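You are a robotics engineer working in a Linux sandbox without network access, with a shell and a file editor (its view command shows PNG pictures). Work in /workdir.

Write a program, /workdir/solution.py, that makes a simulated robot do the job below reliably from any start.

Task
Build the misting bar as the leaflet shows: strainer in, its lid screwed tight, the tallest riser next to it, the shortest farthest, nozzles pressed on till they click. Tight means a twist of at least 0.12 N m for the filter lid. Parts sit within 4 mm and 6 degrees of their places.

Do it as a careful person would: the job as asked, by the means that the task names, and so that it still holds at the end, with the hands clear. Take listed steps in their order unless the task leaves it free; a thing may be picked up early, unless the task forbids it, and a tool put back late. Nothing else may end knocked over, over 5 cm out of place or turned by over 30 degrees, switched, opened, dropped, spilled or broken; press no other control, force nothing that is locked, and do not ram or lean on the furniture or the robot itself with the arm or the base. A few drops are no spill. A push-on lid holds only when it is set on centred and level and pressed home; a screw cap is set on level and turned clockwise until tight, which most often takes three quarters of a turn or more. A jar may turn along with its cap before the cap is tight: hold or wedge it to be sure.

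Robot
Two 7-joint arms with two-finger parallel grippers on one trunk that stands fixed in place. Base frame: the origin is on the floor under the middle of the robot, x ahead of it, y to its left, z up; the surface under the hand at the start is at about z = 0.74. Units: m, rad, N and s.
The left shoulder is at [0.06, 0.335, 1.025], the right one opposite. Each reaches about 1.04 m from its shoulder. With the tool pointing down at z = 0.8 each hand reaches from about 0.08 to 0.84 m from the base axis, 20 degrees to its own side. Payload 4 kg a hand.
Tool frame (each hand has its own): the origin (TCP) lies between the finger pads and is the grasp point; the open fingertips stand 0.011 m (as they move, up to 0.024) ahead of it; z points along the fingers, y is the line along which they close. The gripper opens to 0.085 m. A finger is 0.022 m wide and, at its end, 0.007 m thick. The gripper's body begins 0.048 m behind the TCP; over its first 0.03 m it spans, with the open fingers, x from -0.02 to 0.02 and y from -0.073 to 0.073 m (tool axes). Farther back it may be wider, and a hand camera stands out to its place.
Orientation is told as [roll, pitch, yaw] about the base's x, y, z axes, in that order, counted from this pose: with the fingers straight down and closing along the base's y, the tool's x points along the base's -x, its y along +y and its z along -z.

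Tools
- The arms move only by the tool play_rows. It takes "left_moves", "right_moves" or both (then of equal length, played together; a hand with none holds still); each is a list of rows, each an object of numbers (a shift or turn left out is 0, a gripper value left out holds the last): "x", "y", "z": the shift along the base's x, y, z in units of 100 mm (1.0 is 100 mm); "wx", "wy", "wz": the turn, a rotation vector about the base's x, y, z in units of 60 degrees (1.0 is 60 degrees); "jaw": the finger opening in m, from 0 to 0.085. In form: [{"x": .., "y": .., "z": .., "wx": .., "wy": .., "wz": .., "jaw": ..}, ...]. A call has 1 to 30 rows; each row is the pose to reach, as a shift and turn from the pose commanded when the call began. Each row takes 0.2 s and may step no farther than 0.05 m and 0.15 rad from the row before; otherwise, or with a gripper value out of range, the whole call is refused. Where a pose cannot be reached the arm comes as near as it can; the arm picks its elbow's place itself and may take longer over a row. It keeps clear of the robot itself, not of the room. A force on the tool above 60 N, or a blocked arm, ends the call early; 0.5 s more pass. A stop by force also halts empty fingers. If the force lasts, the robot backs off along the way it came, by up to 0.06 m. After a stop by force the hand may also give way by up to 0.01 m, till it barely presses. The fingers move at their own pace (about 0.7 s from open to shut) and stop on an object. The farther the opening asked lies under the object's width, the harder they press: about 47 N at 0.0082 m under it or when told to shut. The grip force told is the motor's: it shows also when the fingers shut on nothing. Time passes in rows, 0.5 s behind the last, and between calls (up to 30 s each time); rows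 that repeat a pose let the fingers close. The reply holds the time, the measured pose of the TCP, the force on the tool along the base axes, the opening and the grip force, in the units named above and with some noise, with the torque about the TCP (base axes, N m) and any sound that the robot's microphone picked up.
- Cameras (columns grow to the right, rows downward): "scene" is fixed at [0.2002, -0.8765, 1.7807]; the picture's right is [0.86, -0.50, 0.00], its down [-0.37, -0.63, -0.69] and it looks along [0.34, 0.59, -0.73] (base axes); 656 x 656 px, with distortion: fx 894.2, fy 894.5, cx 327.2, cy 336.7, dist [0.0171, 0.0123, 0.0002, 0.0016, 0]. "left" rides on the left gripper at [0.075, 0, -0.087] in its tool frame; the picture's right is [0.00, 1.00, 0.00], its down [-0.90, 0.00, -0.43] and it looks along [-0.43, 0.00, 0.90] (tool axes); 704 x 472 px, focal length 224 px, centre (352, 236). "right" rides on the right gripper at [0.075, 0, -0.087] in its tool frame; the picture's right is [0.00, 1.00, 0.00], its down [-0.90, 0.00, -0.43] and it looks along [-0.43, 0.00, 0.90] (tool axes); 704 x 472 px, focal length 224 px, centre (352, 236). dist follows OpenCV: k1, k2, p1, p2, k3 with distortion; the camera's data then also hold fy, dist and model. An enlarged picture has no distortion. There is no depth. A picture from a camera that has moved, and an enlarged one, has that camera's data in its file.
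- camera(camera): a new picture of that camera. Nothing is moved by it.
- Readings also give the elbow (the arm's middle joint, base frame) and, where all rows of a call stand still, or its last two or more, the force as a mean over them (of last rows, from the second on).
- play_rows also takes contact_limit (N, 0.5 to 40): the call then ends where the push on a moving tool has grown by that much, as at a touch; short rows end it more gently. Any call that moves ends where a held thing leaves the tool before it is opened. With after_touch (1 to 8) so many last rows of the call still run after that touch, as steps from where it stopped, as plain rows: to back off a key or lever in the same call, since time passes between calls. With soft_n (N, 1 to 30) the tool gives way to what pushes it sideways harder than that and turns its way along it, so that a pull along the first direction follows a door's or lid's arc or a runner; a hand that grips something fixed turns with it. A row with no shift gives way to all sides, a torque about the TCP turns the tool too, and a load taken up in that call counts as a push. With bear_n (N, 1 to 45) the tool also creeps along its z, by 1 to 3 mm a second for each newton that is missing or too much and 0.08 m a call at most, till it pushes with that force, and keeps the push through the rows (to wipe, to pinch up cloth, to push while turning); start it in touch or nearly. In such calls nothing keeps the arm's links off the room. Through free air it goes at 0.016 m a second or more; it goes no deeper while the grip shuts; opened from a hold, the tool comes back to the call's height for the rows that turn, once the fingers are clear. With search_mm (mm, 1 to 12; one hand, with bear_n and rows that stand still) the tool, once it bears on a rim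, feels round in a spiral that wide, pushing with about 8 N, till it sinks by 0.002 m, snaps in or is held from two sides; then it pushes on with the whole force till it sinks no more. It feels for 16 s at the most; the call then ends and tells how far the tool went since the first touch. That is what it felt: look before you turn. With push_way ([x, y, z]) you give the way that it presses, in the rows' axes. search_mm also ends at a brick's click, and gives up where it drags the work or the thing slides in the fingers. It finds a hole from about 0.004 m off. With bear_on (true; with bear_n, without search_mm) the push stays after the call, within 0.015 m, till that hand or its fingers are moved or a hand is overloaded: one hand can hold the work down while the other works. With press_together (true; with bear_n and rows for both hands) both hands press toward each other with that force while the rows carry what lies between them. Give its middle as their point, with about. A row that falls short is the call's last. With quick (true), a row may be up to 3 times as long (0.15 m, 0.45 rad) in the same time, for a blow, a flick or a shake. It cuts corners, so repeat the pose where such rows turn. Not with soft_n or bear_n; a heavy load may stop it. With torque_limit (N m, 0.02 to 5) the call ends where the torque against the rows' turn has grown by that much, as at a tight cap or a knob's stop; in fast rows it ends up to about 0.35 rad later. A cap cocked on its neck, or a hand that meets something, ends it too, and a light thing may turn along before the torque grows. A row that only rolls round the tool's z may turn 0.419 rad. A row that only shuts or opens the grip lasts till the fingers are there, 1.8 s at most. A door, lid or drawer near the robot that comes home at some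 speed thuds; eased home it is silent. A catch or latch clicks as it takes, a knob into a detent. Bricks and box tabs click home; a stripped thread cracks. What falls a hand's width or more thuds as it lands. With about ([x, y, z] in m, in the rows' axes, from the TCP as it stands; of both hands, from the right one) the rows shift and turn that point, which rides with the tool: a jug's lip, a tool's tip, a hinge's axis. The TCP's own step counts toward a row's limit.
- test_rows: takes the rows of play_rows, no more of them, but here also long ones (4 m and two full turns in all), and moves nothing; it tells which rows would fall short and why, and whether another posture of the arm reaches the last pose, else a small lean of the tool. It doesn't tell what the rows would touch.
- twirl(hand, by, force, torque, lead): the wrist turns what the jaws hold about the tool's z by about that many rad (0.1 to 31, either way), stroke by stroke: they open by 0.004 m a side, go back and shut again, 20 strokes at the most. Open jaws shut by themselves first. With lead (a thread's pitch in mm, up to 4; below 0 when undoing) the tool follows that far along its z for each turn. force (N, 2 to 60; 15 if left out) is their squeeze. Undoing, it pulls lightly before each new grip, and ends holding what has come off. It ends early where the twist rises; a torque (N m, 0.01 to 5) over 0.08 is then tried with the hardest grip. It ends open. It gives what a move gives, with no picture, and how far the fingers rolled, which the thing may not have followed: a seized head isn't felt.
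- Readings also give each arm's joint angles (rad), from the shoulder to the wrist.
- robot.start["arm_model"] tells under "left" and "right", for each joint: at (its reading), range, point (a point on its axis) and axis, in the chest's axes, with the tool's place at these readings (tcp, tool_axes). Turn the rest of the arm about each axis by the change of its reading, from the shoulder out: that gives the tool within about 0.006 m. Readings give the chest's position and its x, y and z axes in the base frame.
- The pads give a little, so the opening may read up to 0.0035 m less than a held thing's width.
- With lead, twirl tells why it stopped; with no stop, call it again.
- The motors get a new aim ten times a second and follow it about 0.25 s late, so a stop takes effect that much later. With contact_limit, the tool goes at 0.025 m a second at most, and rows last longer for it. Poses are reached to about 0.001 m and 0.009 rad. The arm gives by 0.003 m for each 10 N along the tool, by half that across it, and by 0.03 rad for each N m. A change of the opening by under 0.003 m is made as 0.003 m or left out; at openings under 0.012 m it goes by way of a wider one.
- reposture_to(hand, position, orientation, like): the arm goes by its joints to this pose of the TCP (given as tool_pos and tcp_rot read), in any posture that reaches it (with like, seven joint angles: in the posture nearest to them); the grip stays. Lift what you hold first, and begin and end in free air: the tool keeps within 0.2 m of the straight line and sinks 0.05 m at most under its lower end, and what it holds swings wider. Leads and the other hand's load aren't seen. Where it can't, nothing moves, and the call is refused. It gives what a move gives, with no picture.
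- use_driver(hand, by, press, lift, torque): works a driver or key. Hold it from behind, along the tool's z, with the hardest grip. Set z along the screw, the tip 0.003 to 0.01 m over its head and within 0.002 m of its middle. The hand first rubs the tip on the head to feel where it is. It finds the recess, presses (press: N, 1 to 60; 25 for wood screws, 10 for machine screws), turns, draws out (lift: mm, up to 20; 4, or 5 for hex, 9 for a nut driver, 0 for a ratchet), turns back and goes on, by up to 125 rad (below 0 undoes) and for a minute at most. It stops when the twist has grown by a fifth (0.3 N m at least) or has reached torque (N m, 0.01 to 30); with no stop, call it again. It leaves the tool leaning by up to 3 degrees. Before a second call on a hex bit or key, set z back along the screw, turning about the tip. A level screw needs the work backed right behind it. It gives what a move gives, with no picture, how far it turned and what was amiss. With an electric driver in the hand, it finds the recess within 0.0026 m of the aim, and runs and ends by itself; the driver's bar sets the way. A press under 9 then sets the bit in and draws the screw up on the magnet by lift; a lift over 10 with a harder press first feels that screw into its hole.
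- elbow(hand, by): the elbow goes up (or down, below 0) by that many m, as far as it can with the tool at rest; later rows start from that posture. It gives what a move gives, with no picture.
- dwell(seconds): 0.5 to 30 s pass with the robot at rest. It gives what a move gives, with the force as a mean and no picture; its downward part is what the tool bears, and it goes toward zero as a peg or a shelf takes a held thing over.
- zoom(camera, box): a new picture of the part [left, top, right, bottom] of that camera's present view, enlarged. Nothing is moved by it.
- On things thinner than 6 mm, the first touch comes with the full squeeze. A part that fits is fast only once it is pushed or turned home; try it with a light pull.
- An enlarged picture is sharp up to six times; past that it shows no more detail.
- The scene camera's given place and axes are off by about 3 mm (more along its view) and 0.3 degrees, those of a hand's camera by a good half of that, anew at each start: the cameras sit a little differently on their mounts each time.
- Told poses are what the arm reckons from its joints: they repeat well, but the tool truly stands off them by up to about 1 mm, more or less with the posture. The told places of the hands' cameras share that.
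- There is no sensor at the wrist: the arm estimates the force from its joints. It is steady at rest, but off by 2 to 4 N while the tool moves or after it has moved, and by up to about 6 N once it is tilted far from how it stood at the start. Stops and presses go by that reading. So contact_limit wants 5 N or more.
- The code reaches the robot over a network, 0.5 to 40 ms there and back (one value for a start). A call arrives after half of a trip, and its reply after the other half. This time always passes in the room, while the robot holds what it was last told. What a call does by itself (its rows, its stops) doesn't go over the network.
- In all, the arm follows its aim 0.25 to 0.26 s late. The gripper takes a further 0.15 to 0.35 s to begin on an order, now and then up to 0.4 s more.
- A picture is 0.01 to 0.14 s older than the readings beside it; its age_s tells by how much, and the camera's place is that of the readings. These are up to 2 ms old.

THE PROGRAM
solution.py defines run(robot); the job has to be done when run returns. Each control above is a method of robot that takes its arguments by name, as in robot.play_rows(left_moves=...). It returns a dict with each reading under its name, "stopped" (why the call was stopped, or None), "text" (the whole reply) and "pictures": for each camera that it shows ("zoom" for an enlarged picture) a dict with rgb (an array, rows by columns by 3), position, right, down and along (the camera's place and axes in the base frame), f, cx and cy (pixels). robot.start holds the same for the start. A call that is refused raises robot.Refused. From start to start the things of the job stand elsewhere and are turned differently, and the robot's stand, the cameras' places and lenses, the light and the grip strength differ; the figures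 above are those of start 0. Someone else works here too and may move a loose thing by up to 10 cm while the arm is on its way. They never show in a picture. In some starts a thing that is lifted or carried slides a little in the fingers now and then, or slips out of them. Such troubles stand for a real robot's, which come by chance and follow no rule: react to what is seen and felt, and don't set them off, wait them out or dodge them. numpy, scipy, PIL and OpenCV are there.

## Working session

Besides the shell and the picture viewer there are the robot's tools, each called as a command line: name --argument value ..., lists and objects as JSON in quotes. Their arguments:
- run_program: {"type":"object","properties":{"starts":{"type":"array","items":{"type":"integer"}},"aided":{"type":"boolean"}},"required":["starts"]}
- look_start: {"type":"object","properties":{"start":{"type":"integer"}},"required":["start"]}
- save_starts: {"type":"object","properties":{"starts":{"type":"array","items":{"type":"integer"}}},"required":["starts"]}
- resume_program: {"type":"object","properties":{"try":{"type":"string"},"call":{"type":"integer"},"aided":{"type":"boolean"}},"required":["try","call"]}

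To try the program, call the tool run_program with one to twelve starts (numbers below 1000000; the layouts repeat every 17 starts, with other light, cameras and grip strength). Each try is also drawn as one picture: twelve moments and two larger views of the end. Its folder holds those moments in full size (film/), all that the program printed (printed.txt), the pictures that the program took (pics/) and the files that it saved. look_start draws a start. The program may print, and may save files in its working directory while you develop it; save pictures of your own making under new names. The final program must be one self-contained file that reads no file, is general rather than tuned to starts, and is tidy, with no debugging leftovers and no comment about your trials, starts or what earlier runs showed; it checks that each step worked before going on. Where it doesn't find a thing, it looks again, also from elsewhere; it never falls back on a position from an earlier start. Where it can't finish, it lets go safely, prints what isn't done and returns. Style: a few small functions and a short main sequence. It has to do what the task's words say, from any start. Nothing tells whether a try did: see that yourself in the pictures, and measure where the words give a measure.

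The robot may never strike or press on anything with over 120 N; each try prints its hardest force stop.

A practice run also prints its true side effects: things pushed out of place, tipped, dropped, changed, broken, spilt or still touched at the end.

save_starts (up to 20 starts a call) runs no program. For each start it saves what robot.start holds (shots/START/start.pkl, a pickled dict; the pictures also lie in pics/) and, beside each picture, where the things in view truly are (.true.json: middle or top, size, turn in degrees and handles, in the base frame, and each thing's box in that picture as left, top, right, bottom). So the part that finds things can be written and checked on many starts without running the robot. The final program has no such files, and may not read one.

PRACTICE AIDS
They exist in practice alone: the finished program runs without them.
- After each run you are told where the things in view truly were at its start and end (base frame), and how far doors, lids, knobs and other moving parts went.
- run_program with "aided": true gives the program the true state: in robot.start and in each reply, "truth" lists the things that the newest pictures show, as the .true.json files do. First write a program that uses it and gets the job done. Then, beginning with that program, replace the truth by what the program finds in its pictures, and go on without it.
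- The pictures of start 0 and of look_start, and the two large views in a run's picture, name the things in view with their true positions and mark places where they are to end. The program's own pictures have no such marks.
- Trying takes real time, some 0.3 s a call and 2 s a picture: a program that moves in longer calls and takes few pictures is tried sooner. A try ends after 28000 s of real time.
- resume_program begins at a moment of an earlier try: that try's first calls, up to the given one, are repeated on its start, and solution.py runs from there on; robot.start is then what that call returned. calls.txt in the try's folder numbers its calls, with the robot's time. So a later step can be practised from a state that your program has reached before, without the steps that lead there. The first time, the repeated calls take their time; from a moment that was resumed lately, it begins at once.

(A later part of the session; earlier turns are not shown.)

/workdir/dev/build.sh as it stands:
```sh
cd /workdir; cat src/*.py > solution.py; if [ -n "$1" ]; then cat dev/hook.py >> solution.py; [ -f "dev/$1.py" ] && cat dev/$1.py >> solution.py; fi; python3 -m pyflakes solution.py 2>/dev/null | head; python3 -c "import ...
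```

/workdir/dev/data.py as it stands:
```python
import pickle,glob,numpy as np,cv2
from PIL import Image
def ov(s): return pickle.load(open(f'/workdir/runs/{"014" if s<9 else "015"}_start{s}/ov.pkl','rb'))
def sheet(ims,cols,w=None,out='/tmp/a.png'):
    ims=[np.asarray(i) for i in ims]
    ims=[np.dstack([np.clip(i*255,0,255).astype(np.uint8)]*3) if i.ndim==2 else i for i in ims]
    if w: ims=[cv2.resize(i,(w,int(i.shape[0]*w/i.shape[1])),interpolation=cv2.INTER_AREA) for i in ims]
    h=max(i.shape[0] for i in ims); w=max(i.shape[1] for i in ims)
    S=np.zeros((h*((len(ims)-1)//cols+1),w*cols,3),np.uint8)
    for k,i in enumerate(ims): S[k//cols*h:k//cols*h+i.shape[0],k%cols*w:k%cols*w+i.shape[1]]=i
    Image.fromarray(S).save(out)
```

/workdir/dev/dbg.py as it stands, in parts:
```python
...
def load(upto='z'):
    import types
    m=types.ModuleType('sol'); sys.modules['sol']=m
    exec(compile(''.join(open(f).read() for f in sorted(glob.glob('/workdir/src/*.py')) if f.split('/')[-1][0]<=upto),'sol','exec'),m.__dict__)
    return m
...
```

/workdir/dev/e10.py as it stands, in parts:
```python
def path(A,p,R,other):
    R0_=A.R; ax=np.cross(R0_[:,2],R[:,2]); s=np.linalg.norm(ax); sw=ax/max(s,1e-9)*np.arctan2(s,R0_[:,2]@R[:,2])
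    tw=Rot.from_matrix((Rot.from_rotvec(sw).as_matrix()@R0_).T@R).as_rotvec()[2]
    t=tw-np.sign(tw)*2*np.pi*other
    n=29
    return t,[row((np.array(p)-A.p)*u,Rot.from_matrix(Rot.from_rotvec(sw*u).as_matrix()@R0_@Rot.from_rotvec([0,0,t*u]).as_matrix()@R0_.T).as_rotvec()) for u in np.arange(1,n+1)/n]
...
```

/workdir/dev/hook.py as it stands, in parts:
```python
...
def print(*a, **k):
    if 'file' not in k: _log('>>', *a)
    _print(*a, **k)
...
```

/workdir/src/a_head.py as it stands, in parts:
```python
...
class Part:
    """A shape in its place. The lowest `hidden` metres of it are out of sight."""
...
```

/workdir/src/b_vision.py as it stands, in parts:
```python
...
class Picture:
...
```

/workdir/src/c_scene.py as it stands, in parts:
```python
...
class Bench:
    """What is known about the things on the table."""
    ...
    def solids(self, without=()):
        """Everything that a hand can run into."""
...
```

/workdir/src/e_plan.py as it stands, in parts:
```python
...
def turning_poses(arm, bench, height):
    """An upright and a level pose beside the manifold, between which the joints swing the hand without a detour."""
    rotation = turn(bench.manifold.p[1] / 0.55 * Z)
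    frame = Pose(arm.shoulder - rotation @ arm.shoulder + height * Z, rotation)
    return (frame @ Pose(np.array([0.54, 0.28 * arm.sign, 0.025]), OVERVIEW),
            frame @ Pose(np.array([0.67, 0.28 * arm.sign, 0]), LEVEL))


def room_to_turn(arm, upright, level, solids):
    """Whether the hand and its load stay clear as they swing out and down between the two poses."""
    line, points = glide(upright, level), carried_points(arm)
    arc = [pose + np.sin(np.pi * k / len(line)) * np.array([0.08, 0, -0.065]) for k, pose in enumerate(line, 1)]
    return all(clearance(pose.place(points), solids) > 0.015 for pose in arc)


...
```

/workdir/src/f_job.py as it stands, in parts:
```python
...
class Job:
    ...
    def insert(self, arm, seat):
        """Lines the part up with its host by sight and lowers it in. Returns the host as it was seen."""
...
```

resume_program --try "046_start205" --call 40 --aided true

```text
start 205: the program ran to its end; ended at 68 s after 18 calls; force stops 0; side effects: mist strainer is still touched; picture: runs/049_start205/film.png
truly, at the start (base frame, m): strainer middle [0.503, 0.223, 0.755], turned -95.0 degrees; tall riser middle [0.68, -0.217, 0.827], turned -90.0 degrees; medium riser middle [0.74, -0.217, 0.812], turned -90.0 degrees; short riser middle [0.62, -0.217, 0.797], turned -90.0 degrees; filter lid middle [0.728, 0.301, 0.769], turned 51.0 degrees; mist nozzle middle [0.584, -0.264, 0.762], turned 47.0 degrees; mist nozzle middle [0.685, -0.312, 0.762], turned 16.0 degrees; mist nozzle middle [0.728, -0.279, 0.762], turned 49.0 degrees; mist manifold middle [0.68, -0.001, 0.789], turned -90.0 degrees; green potting board middle [0.67, -0.002, 0.76], turned -90.0 degrees
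truly, at the end (base frame, m): strainer middle [0.358, 0.419, 0.988], turned 87.0 degrees; tall riser middle [0.68, -0.217, 0.827], turned -90.0 degrees; medium riser middle [0.74, -0.217, 0.812], turned -90.0 degrees; short riser middle [0.62, -0.217, 0.797], turned -90.0 degrees; filter lid middle [0.728, 0.301, 0.769], turned 51.0 degrees; mist nozzle middle [0.584, -0.264, 0.762], turned 47.0 degrees; mist nozzle middle [0.685, -0.312, 0.762], turned 16.0 degrees; mist nozzle middle [0.728, -0.279, 0.762], turned 49.0 degrees
[0.5247, 0.2648, 0.9939] [0.134, 0.128, -2.314] None None
cam None [([0.512, 0.249, 0.978], 80)]
cam None [([0.512, 0.248, 0.978], 80)]
cam None [([0.512, 0.248, 0.978], 80)]
cam None [([0.512, 0.248, 0.978], 80)]
cam None [([0.512, 0.248, 0.978], 80)]
cam None [([0.512, 0.248, 0.978], 80)]
cam None [([0.512, 0.248, 0.978], 80)]
cam None [([0.512, 0.248, 0.978], 80)]
left 0.3 0.3 None [([0.278, 0.299, 0.988], 89)]
left 0.3 0.1 None [([0.278, 0.1, 0.987], 89)]
left 0.38 0.42 None [([0.358, 0.419, 0.988], 89)]
right 0.3 0.1 None [([0.358, 0.419, 0.988], 89)]
```

```bash
cd /workdir; sh dev/build.sh
grep -h "act reposture_to None" runs/04[245]*/log.txt | sed 's/  */ /g; s/\[ /[/g' | awk '{for(i=1;i<=NF;i++) if($i=="p"){z=$(i+3); sub(/\]/,"",z); print $(i-1), int(z/10+.5)*10}}' | sort | uniq -c; for r in 044_start69 044_start82 045_start86; do grep "took left\|reposture_to None left\|presented.*left" runs/$r/log.txt | sed 's/  */ /g; s/\[ /[/g' | sed -n 2,4p | cut -c1-175; done
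cat > dev/t_room.py <<'E'
import sys; sys.path.insert(0,'/workdir/dev')
from dbg import *
S=load()
for s in range(17):
    o=ov(s); b=S.Bench([S.Picture(o[k]) for k in ('left','right')])
    T=[t for t in o['left']['truth'] if 'lid' in t['name']][0]
    b.loose=[S.Part(S.LID,np.r_[T['centre'][:2],.752],S.Z)]
    class A:
        sign=1; shoulder=np.array([.06,.335,1.025]); held=S.Part(S.STRAINER,np.array([-.047,0,.011]),S.X)
        def reading(s,n): return .028
    print(s,next((h for h in np.arange(.885,1.05,.015) if S.room_to_turn(A(),*S.turning_poses(A(),b,h),b.solids())),0).round(3),end=' | ')
E
python3 dev/t_room.py
```

```text
1469 solution.py
      5 left 1040
     30 left 1050
      2 left 1060
      4 left 1070
      1 left 880
      2 right 1040
     30 right 1050
     30 right 1060
     62 right 1070
     53 right 880
     38 right 890
[48.9] took left p [482.9 226.7 801. ] q 0.79 0.77 0.84 1.89 -0.75 0.84 -2.61 F [-0.3 -0.8 -0.5] gap 28.3 gf 23.8 elb [275. 126. 1323.] opening 44.7 tool tilt 0 beta 90
[63.5] act reposture_to None left p [669.5 273.2 884.6] q 0.33 1.16 0.19 2.25 -0.24 -1.76 -0.23 F [0. -0.8 -1. ] gap 28.3 gf 23.0 elb [428. 212. 1192.] 
[67.7] presented heading 10 left p [613.1 -26.8 909.8] q 0.89 1.14 -0.21 1.69 -1.11 -1.61 0.37 F [1.4 0.2 -0.8] gap 28.3 gf 23.0 elb [305. 37. 1202.]
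[48.1] took left p [432.6 254.9 802.6] q 0.74 0.65 0.79 2.09 -0.76 0.68 -2.47 F [0.5 -0.2 -0.3] gap 28.3 gf 27.5 elb [255. 160. 1356.] opening 44.6 tool tilt 0 beta 90
[62.6] act reposture_to None left p [672.8 335.3 1040.2] q 0.07 0.65 0.00 2.33 -0.17 -1.39 0.03 F [4.1 -1.9 -2. ] gap 28.3 gf 27.3 elb [316. 316. 1358.] 
[66.8] presented heading 60 left p [494.7 113.6 909.4] q 1.07 1.20 0.04 1.39 -2.05 -1.80 0.51 F [3.1 0.1 -1. ] gap 28.3 gf 26.9 elb [253. -11. 1178.]
[49.7] took left p [482.1 223.9 802.3] q 0.77 0.75 0.81 1.90 -0.75 0.82 -2.60 F [-0.5 -0.3 -0.3] gap 28.8 gf 27.0 elb [274. 132. 1329.] opening 44.7 tool tilt 0 beta 90
[64.5] act reposture_to None left p [670.7 284.6 1040.2] q 0.13 0.66 -0.02 2.33 -0.16 -1.41 0.04 F [0. 1.4 -0.8] gap 28.8 gf 27.1 elb [318. 301. 1356.] 
[69.0] presented heading 10 left p [602.4 -16.6 909.5] q 0.84 1.14 -0.29 1.74 -1.09 -1.68 0.37 F [0.8 1.4 0.2] gap 28.8 gf 27.0 elb [319. 49. 1201.]
0 0.885 | 1 0.9 | 2 0.885 | 3 0.915 | 4 0.885 | 5 0.9 | 6 0.885 | 7 0.9 | 8 0.885 | 9 0.885 | 10 0.885 | 11 0.885 | 12 0.9 | 13 0.885 | 14 0.915 | 15 0.915 | 16 0.915 | 
```

```bash
cd /workdir && ls && wc -l src/*.py && cat src/f_job.py
```

```text
dev
keep
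pics
runs
shots
solution.py
src
start0
  218 src/a_head.py
  207 src/b_vision.py
  257 src/c_scene.py
  219 src/d_arm.py
  178 src/e_plan.py
  390 src/f_job.py
 1469 total
# ---------------------------------------------------------------- the job

VIEWS = [(0.55, 0.26), (0.58, 0.42), (0.6, 0.08), (0.38, 0.3)]      # x and y to the arm's own side
# the sideways shifts that are tried in turn to get a part into its seat
OFFSETS = [0 * X, *circle(1.1 * MM, 6)[[0, 3, 2, 5, 1, 4]], *circle(2.1 * MM, 12)[[3, 9, 1, 7, 5, 11]]]
TRIES = 8           # of one step, before the job is given up
TORQUE = 0.3        # for the lid, safely over the 0.12 N m that count as tight


class Job:
    def __init__(self, robot):
        readings = dict(robot.start)
        self.left, self.right = self.arms = Arm(robot, "left", readings), Arm(robot, "right", readings)
        self.bench, self.outlooks = None, cycle(VIEWS)
        self.begun = set()      # the seats that a part has been brought to
        self.fast = set()       # and those where it was made fast
        self.tries = Counter()  # how often the work on a seat has been taken up before

    def other(self, arm):
        return self.right if arm is self.left else self.left

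    def travel(self, arm, goal, then=()):
        """Takes a clear path to the goal, if there is one from which the arm can go on through the further poses."""
        path = self.bench and route(arm, goal, self.bench.solids(), then)
        if path:
            arm.follow(path)
        return bool(path)

    def set_posture(self, arm, level):
        """Turns the hand level or upright. Rows would swing the elbow down to the table, so this goes by the joints."""
        if level == is_level(arm.pose):
            return
        low, high = (turning_poses(arm, self.bench, height) for height in (0.885, 1.04))
        keep_low = level and arm.held and room_to_turn(arm, *low, self.bench.solids())
        if keep_low and self.travel(arm, low[0]) and arm.is_unwound():
            arm.reposture(low[1])
        elif level:
            self.go_upright(arm, high[0])
            arm.reposture(high[1])
        else:
            self.travel(arm, high[1])
            arm.reposture(high[0])

    def go_upright(self, arm, goal):
        if not ((near(arm.pose, goal, 0.005, 0.03) or self.travel(arm, goal)) and arm.is_unwound()):
            arm.reposture(goal)

    def approach(self, arm, options):
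        """Goes to the first pose of the best ranked list of poses that the arm can follow, and returns that list."""
        for _, poses in islice(options, CHOICES):
            self.set_posture(arm, is_level(poses[0]))
            if self.travel(arm, poses[0], poses[1:]):
                return poses
        return None

    def go_high(self, arm, x, y):
        """Brings the hand to a place high over the table, its camera looking down."""
        self.set_posture(arm, level=False)
        self.go_upright(arm, Pose(np.array([x, y * arm.sign, 1.05]), OVERVIEW))

    def park(self, arm):
        self.go_high(arm, 0.38, 0.42)

    def look_round(self):
        """Finds the things on the table with both cameras. Each call looks from another place."""
        x, y = next(self.outlooks)
        for arm in self.arms:
            self.go_high(arm, x, max(y, 0.26))
        self.bench = Bench([arm.look() for arm in self.arms])
        self.bench.survey(self.right, [seat.shape for seat in SEATS])

    def view_from(self, arm, x, y):
        self.park(self.other(arm))
        self.go_high(arm, x, y)
        if arm.reading("finger_gap") < 0.08:
            arm.set_jaw(0.085)

    def watchers(self, seat):
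        """Both arms, the one on the seat's side first."""
        return self.arms if self.bench.socket(seat.y)[1] > self.bench.board.p[1] + 0.05 else self.arms[::-1]

    def search(self, seat):
        """Looks from one place after another till a part for the seat is found. Returns the arm that sees it."""
        wanted = [seat.shape] + [s.shape for s in SEATS if s is not seat and s not in self.bench.filled]
        first = self.tries[seat] // 2 % len(VIEWS)
        for arm, view in product(self.watchers(seat), VIEWS[first:] + VIEWS[:first]):
            self.view_from(arm, *view)
            self.bench.survey(arm, wanted, strict=self.tries[seat] < 2)
            if self.bench.having(seat.shape):
                return arm
        raise Trouble(f"no {seat.shape.name} is in sight")

    def line_up(self, arm, grasp):
        """Looks at the part again from close by, and returns the grasp made good; None if it needs a new plan."""
        planned, part = grasp.part, self.bench.look_again(arm, grasp.part)
        self.bench.loose.remove(planned)
        if part.score < FOUND:
            raise Trouble(f"the {part.shape.name} is no longer where it was")
        self.bench.loose.append(part)
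        rotation = turn(swing(planned.axis, part.axis))
        pose = Pose(part.middle + rotation @ (grasp.pose.p - planned.middle), rotation @ grasp.pose.R)
        as_planned = np.linalg.norm(part.middle - planned.middle) < 0.009 and angle(part.axis, planned.axis) < 0.12
        return replace(grasp, part=part, pose=pose) if as_planned and arm.can_follow(waypoints(pose)) else None

    def take(self, arm, grasp):
        """Shuts the fingers on the part and lifts it."""
        part, pose = grasp.part, grasp.pose
        arm.move(backed(pose, 0.045))
        if arm.feel(pose, 4 * MM) < 3 * MM:
            arm.set_jaw(part.shape.jaw)
            arm.held, arm.range_factor = part.moved(arm.pose.inverse()), 1
        if not (arm.holds() and 2 * part.shape.radius - 4 * MM < arm.reading("finger_gap") < grasp.width + 4 * MM):
            arm.held = None
            self.bench.failed_grasps.append(pose)
            arm.set_jaw(grasp.opening)
            arm.move(backed(pose, STANDOFF))
            raise Trouble(f"the fingers missed the {part.shape.name}")
        self.bench.loose.remove(part)
        arm.move(arm.pose + LIFT * Z, 0.008)

    def choose_grasp(self, seat, seer, margins):
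        """Returns an arm, a grasp, the path to it, and whether the part can go to its seat in that grasp."""
        for margin, direct, arm in product(margins, (True, False), (seer, self.other(seer))):
            grips = {part: seating_grips(arm, part, seat, self.bench) if direct else shifting_grips(part)
                     for part in self.bench.having(seat.shape)}
            if plan := plan_grasp(arm, self.bench, grips, margin):
                return arm, *plan, direct
        raise Trouble(f"no hand can get at the {seat.shape.name}")

    def fetch(self, seat):
        """Returns the arm that holds a part for the seat. A part that lies awkwardly is first put down in the open."""
        seer, margins = self.search(seat), (2.5 * MM, MM)
        for _ in range(TRIES):
            arm, grasp, path, direct = self.choose_grasp(seat, seer, margins)
            self.park(self.other(arm))
            arm.follow(path)
            arm.set_jaw(grasp.opening)
            if grasp := self.line_up(arm, grasp):
                self.take(arm, grasp)
                if direct:
                    return arm
                self.set_down(arm)
                seer, margins = self.search(seat), (MM,)
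        raise Trouble(f"the {seat.shape.name} could not be taken")

    def set_down(self, arm):
        """Puts what the hand holds on the table in front of the board, handy for the next grasp, and lets go."""
        held, solids, gap = arm.held, self.bench.solids(), arm.reading("finger_gap") + 0.014
        level = held.axis if held.axis[2] < -0.7 else unit(held.axis * held.axis[2] - Z)
        options = []
        for (up, cost), y, yaw in product(((level, 0), (-Z, 3)), (0.26, 0.2, 0.32, 0.14), around(24)):
            spot = np.array([self.bench.board.p[0] - 0.16 - held.shape.length / 2, y * arm.sign, TABLE_Z])
            rotation = turn(yaw * Z) @ turn(swing(up, Z))
            pose = Pose(spot - rotation @ held.middle * [1, 1, 0] - (held.surface() @ up).min() * Z, rotation)
            taken = clearance(spot, [part.solid for part in self.bench.loose]) < 0.05 + held.shape.length / 2
            cost += arm.strain(pose) + 5 * taken - X @ rotation @ held.axis
            options.append((cost, [pose + 0.04 * Z, pose]))
        poses = self.approach(arm, best_first(options, lambda way: crowding([way[1] + 4 * MM * Z], gap, solids)))
        if not poses:
            raise Trouble(f"there is no way to put the {held.shape.name} down")
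        arm.feel(poses[1] + -3 * MM * Z, 2 * MM)
        arm.ease_off()
        self.let_go(arm)

    def let_go(self, arm):
        arm.set_jaw(arm.reading("finger_gap") + 0.011)
        self.bench.released[arm.held.shape], arm.held = arm.load.middle, None
        arm.move(backed(arm.pose, 0.05), 0.01)

    def measure_held(self, arm):
        """Finds how the part really sits between the fingers."""
        if not arm.holds():
            raise Trouble(f"the {arm.held.shape.name} has slipped out")
        pose, load = arm.pose, replace(arm.load, hidden=-1.0)
        pivot = pose.place([0, 0, 0.012])
        if load.shape in RISERS and arm.reading("finger_gap") < 0.012:
            arm.held = load.shifted((pivot - load.at(load.shape.length)) @ load.axis * load.axis).moved(pose.inverse())
            raise Trouble(f"the {load.shape.name} has slid and hangs by its thin end")
        step = min(0.15, 4 * MM / np.linalg.norm(load.foot - pivot))
        guesses = [load.turned(turn(k * step * pose.R[:, 1]), pivot) for k in (0, 1, -1, 2, -2, 3, -3, 4, -4)]
        if load.shape.bands:
            found = locate(guesses, arm.zoom(guesses), FREE, trust=0.2)
        else:
            slid = [guess.shifted(k * MM * guess.axis) for guess in guesses for k in sorted(range(-20, 9, 4), key=abs)]
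            guesses = [guess.turned(turn(lean * np.cross(pose.R[:, 1], guess.axis)), pivot)
                       for guess in slid for lean in (0, 0.03, -0.03)]
            found = locate(guesses, arm.zoom(guesses), FREE, trust=0.02, reach=2.5 * MM)
        if found.score < (FAINT if load.shape.bands else FOUND):
            raise Trouble(f"the {load.shape.name} cannot be made out in the hand")
        held = found.shifted((arm.range_factor - 1) * (found.foot - arm.eye)).moved(pose.inverse())
        arm.held = held.turned(turn(swing(held.axis, unit(held.axis * [1, 0, 1]))), held.foot)

    def present(self, arm, seat):
        """Carries the part over its seat. Returns the hand's heading and a picture of the host taken on the way."""
        poses = self.approach(arm, rank_seatings(arm, arm.held, seat, self.bench, self.bench.solids()))
        if not poses:
            raise Trouble(f"there is no way to bring the {seat.shape.name} to its seat")
        self.measure_held(arm)
        return heading_of(poses[0]), arm.zoom([self.bench.host(seat)], past_load=True)

    def lower(self, arm, seat, point, heading):
        """Lowers the part's foot through a point till it touches, and returns how far past the point that is."""
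        arm.move(upright_over(arm.held, point + 0.02 * Z, heading), 0.01)
        arm.move(arm.pose + (point + 6 * MM * Z - arm.load.foot), 0.005)
        arm.push_down(4, arm.feel(arm.pose + (point - (seat.depth + 4 * MM) * Z - arm.load.foot), 2 * MM))
        return point[2] - arm.load.foot[2]

    def gauge(self, arm, seat, rim, heading):
        """Rests the part's wall lightly on its host, which tells how far from the camera it really is."""
        depth = self.lower(arm, seat, rim + 5 * MM * turn(heading * Z) @ X, heading)
        if abs(depth) > 7 * MM:
            raise Trouble(f"the {seat.host.name} is not where it seems to be")
        arm.range_factor *= (arm.eye[2] - rim[2]) / (arm.eye[2] - arm.load.foot[2])

    def push_in(self, arm, seat, rim):
        """Pushes a part home that has entered its seat. Tells whether it has met the bottom and may be let go."""
        arm.push_down(seat.force, arm.load.foot[2] - rim[2] + seat.depth + 8 * MM)
        arm.ease_off()
        if seat.shape is not NOZZLE:
            return seat.depth / 2 < rim[2] - arm.load.foot[2] < seat.depth + 6 * MM
        if not arm.clicked:
            self.measure_held(arm)
        return angle(arm.load.axis, Z) < 0.1

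    def insert(self, arm, seat):
        """Lines the part up with its host by sight and lowers it in. Returns the host as it was seen."""
        heading, first_look = self.present(arm, seat)
        host = locate([self.bench.host(seat)], first_look, UPRIGHT)
        if host.score < FAINT:
            raise Trouble(f"the {seat.host.name} is not where it was")
        for count, offset in enumerate([None] * (seat.shape is NOZZLE) + OFFSETS):
            arm.move(upright_over(arm.held, host.at(seat.rim) + HOVER * Z, heading))
            if count % 3 == 0:
                both = fit(host, [first_look, arm.zoom([host], past_load=True)], (0.02, 0.02, 4 * MM, 0.005), 3 * MM)
                host = both if both.score > host.score - 0.15 else host
            self.measure_held(arm)
            rim = host.at(seat.rim)
            if offset is None:
                self.gauge(arm, seat, rim, heading)
            elif (self.lower(arm, seat, rim + turn(heading * Z) @ offset, heading) > seat.entered
                  and self.push_in(arm, seat, rim)):
                return host
            arm.move(arm.pose + (rim[2] + 0.015 - arm.load.foot[2]) * Z, 0.008)
        raise Trouble(f"the {seat.shape.name} does not go in")

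    def install(self, seat):
        """Puts a part in its seat, and tells whether it clicked."""
        arm = self.fetch(seat)
        self.begun.add(seat)
        self.fast.discard(seat)
        host = self.insert(arm, seat)
        self.bench.filled.add(seat)
        self.let_go(arm)
        if not self.bench.sits(arm, seat, host):
            raise Trouble(f"the {seat.shape.name} is not to be seen in its seat")
        return arm.clicked

    def press(self, point, force, arms):
        """Presses down on a point with the tips or the side of shut fingers, and stays there.

        Returns the arm that does it, and how high over the point it has stopped.
        """
        solids = self.bench.solids()
        spots = (DOWNWARD, [0, 0, fingertip(0)]), (LEVEL, [-0.011, 0, 0.014])
        poses = [Pose(point - turn(yaw * Z) @ axes @ spot, turn(yaw * Z) @ axes)
                 for axes, spot in spots for yaw in around(24)]
        for arm in arms:
            self.park(self.other(arm))
            options = [(arm.strain(pose + 0.02 * Z) + angle(pose.R[:, 2], arm.pose.R[:, 2]), [pose + 0.025 * Z, pose])
                       for pose in poses]
            if way := self.approach(arm, best_first(options, lambda way: crowding([way[1] + 7 * MM * Z], 0, solids))):
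                arm.set_jaw(0)
                arm.push_down(force, arm.feel(way[1] + -8 * MM * Z, 2 * MM))
                return arm, arm.pose.p[2] - way[1].p[2]
        raise Trouble("no hand can press there")

    def click_on(self, seat):
        """Presses a nozzle home with a finger."""
        tip = self.bench.seated(seat).at(NOZZLE.length)
        arm, short = self.press(tip, 40, sorted(self.arms, key=lambda a: np.linalg.norm(a.pose.p - tip)))
        arm.move(arm.pose + 0.025 * Z, 0.008)
        if not arm.clicked and abs(short) > 2 * MM:
            raise Trouble(f"the {seat.name} has not clicked")

    def embrace_lid(self, arm):
        """Brings the open fingers round the lid on the bowl, and returns the lid as it was seen."""
        expected = self.bench.seated(LID_SEAT)
        arm.set_jaw(0.07)
        poses = [side_grip(expected, LID.grips[0], 0, roll) for roll in around(24)]
        way = self.approach(arm, [(0, [backed(pose, 0.045), pose]) for pose in sorted(poses, key=arm.strain)])
        if not way:
            raise Trouble("there is no way to the lid")
        lid = locate([expected], arm.zoom([expected]), STANDING)
        if lid.score < FOUND:
            raise Trouble("the lid is not where it was")
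        pose = way[1] + (lid.middle - expected.middle) * [1, 1, 0]
        arm.move(backed(pose, 0.04))
        if arm.feel(pose, 4 * MM) > 3 * MM:
            raise Trouble("the fingers do not get round the lid")
        arm.ease_off()
        return lid

    def tighten(self):
        """The right hand holds the manifold down while the left one screws the lid on."""
        bench, arm = self.bench, self.left
        self.press(bench.socket(PORT_YS[-1]) + PORT.length * Z, 15, [self.right])
        before = self.embrace_lid(arm)
        for _ in range(4):
            if stopped := arm.act("twirl", hand=arm.side, by=25, force=25, torque=TORQUE, lead=3):
                break
        arm.move(arm.pose + 0.045 * Z)
        self.right.move(self.right.pose + 0.03 * Z)
        guesses = [before.shifted(-sunk * MM * Z) for sunk in (8, 4, 0)]
        after = locate(guesses, arm.zoom(guesses), STANDING)
        bench.screwed += before.middle[2] - after.middle[2]
        if "torque asked for" not in str(stopped) or bench.screwed < 4 * MM:
            raise Trouble(f"the lid is not tight: {stopped}")

    def complete(self, seat):
        clicked = seat not in self.bench.filled and self.install(seat)
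        if seat.shape is LID:
            self.tighten()
        elif seat.shape is NOZZLE and not clicked:
            self.click_on(seat)
        self.fast.add(seat)

    def inspect(self):
        """Looks from above which of the parts that were brought are in their seats. One on top vouches for its host."""
        bench, seen = self.bench, set()
        bench.filled = set(self.begun)
        for arm in self.arms[::-1]:
            if seen != self.begun:
                self.view_from(arm, *VIEWS[0])
                bench.find_manifold([arm.look()])
            for seat in reversed(SEATS):
                if seat in self.begun - seen and (any(top.host is seat.shape for top in seen) or bench.sits(arm, seat)):
                    seen.add(seat)
        bench.filled = seen

    def free_hands(self):
        for arm in self.arms:
            if arm.holds():
                self.set_down(arm)
            elif arm.held:
                self.let_go(arm)

    def attempt(self, step):
        for _ in range(TRIES):
            try:
                self.free_hands()
                return step()
            except Trouble as trouble:
                print(f"Trying again: {trouble}")
        raise Trouble(f"{TRIES} tries have failed")

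    def missing(self):
        return [seat for seat in SEATS if seat not in self.fast or seat not in self.bench.filled]

    def build(self):
        """Works on the first seat that is not done. After trouble, and at the end, it looks over what is built."""
        while self.missing():
            seat = self.missing()[0]
            if self.tries[seat] == TRIES:
                raise Trouble(f"{TRIES} tries have failed")
            try:
                self.complete(seat)
            except Trouble as trouble:
                print(f"Trying again: {trouble}")
            self.tries[seat] += 1
            if seat in self.missing() or not self.missing():
                self.attempt(self.inspect)

    def clear_hands(self):
        for arm in self.arms:
            self.park(arm)


def run(robot):
    job = Job(robot)
    try:
        job.attempt(job.look_round)
        job.build()
    except Trouble as trouble:
        print(f"Giving up: {trouble}")
    try:
        job.attempt(job.clear_hands)
    except Trouble:
        print("The hands could not be cleared")
    missing = [seat.name for seat in job.missing()]
    print("Not done: " + ", ".join(missing) if missing else "The misting bar is built.")
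```

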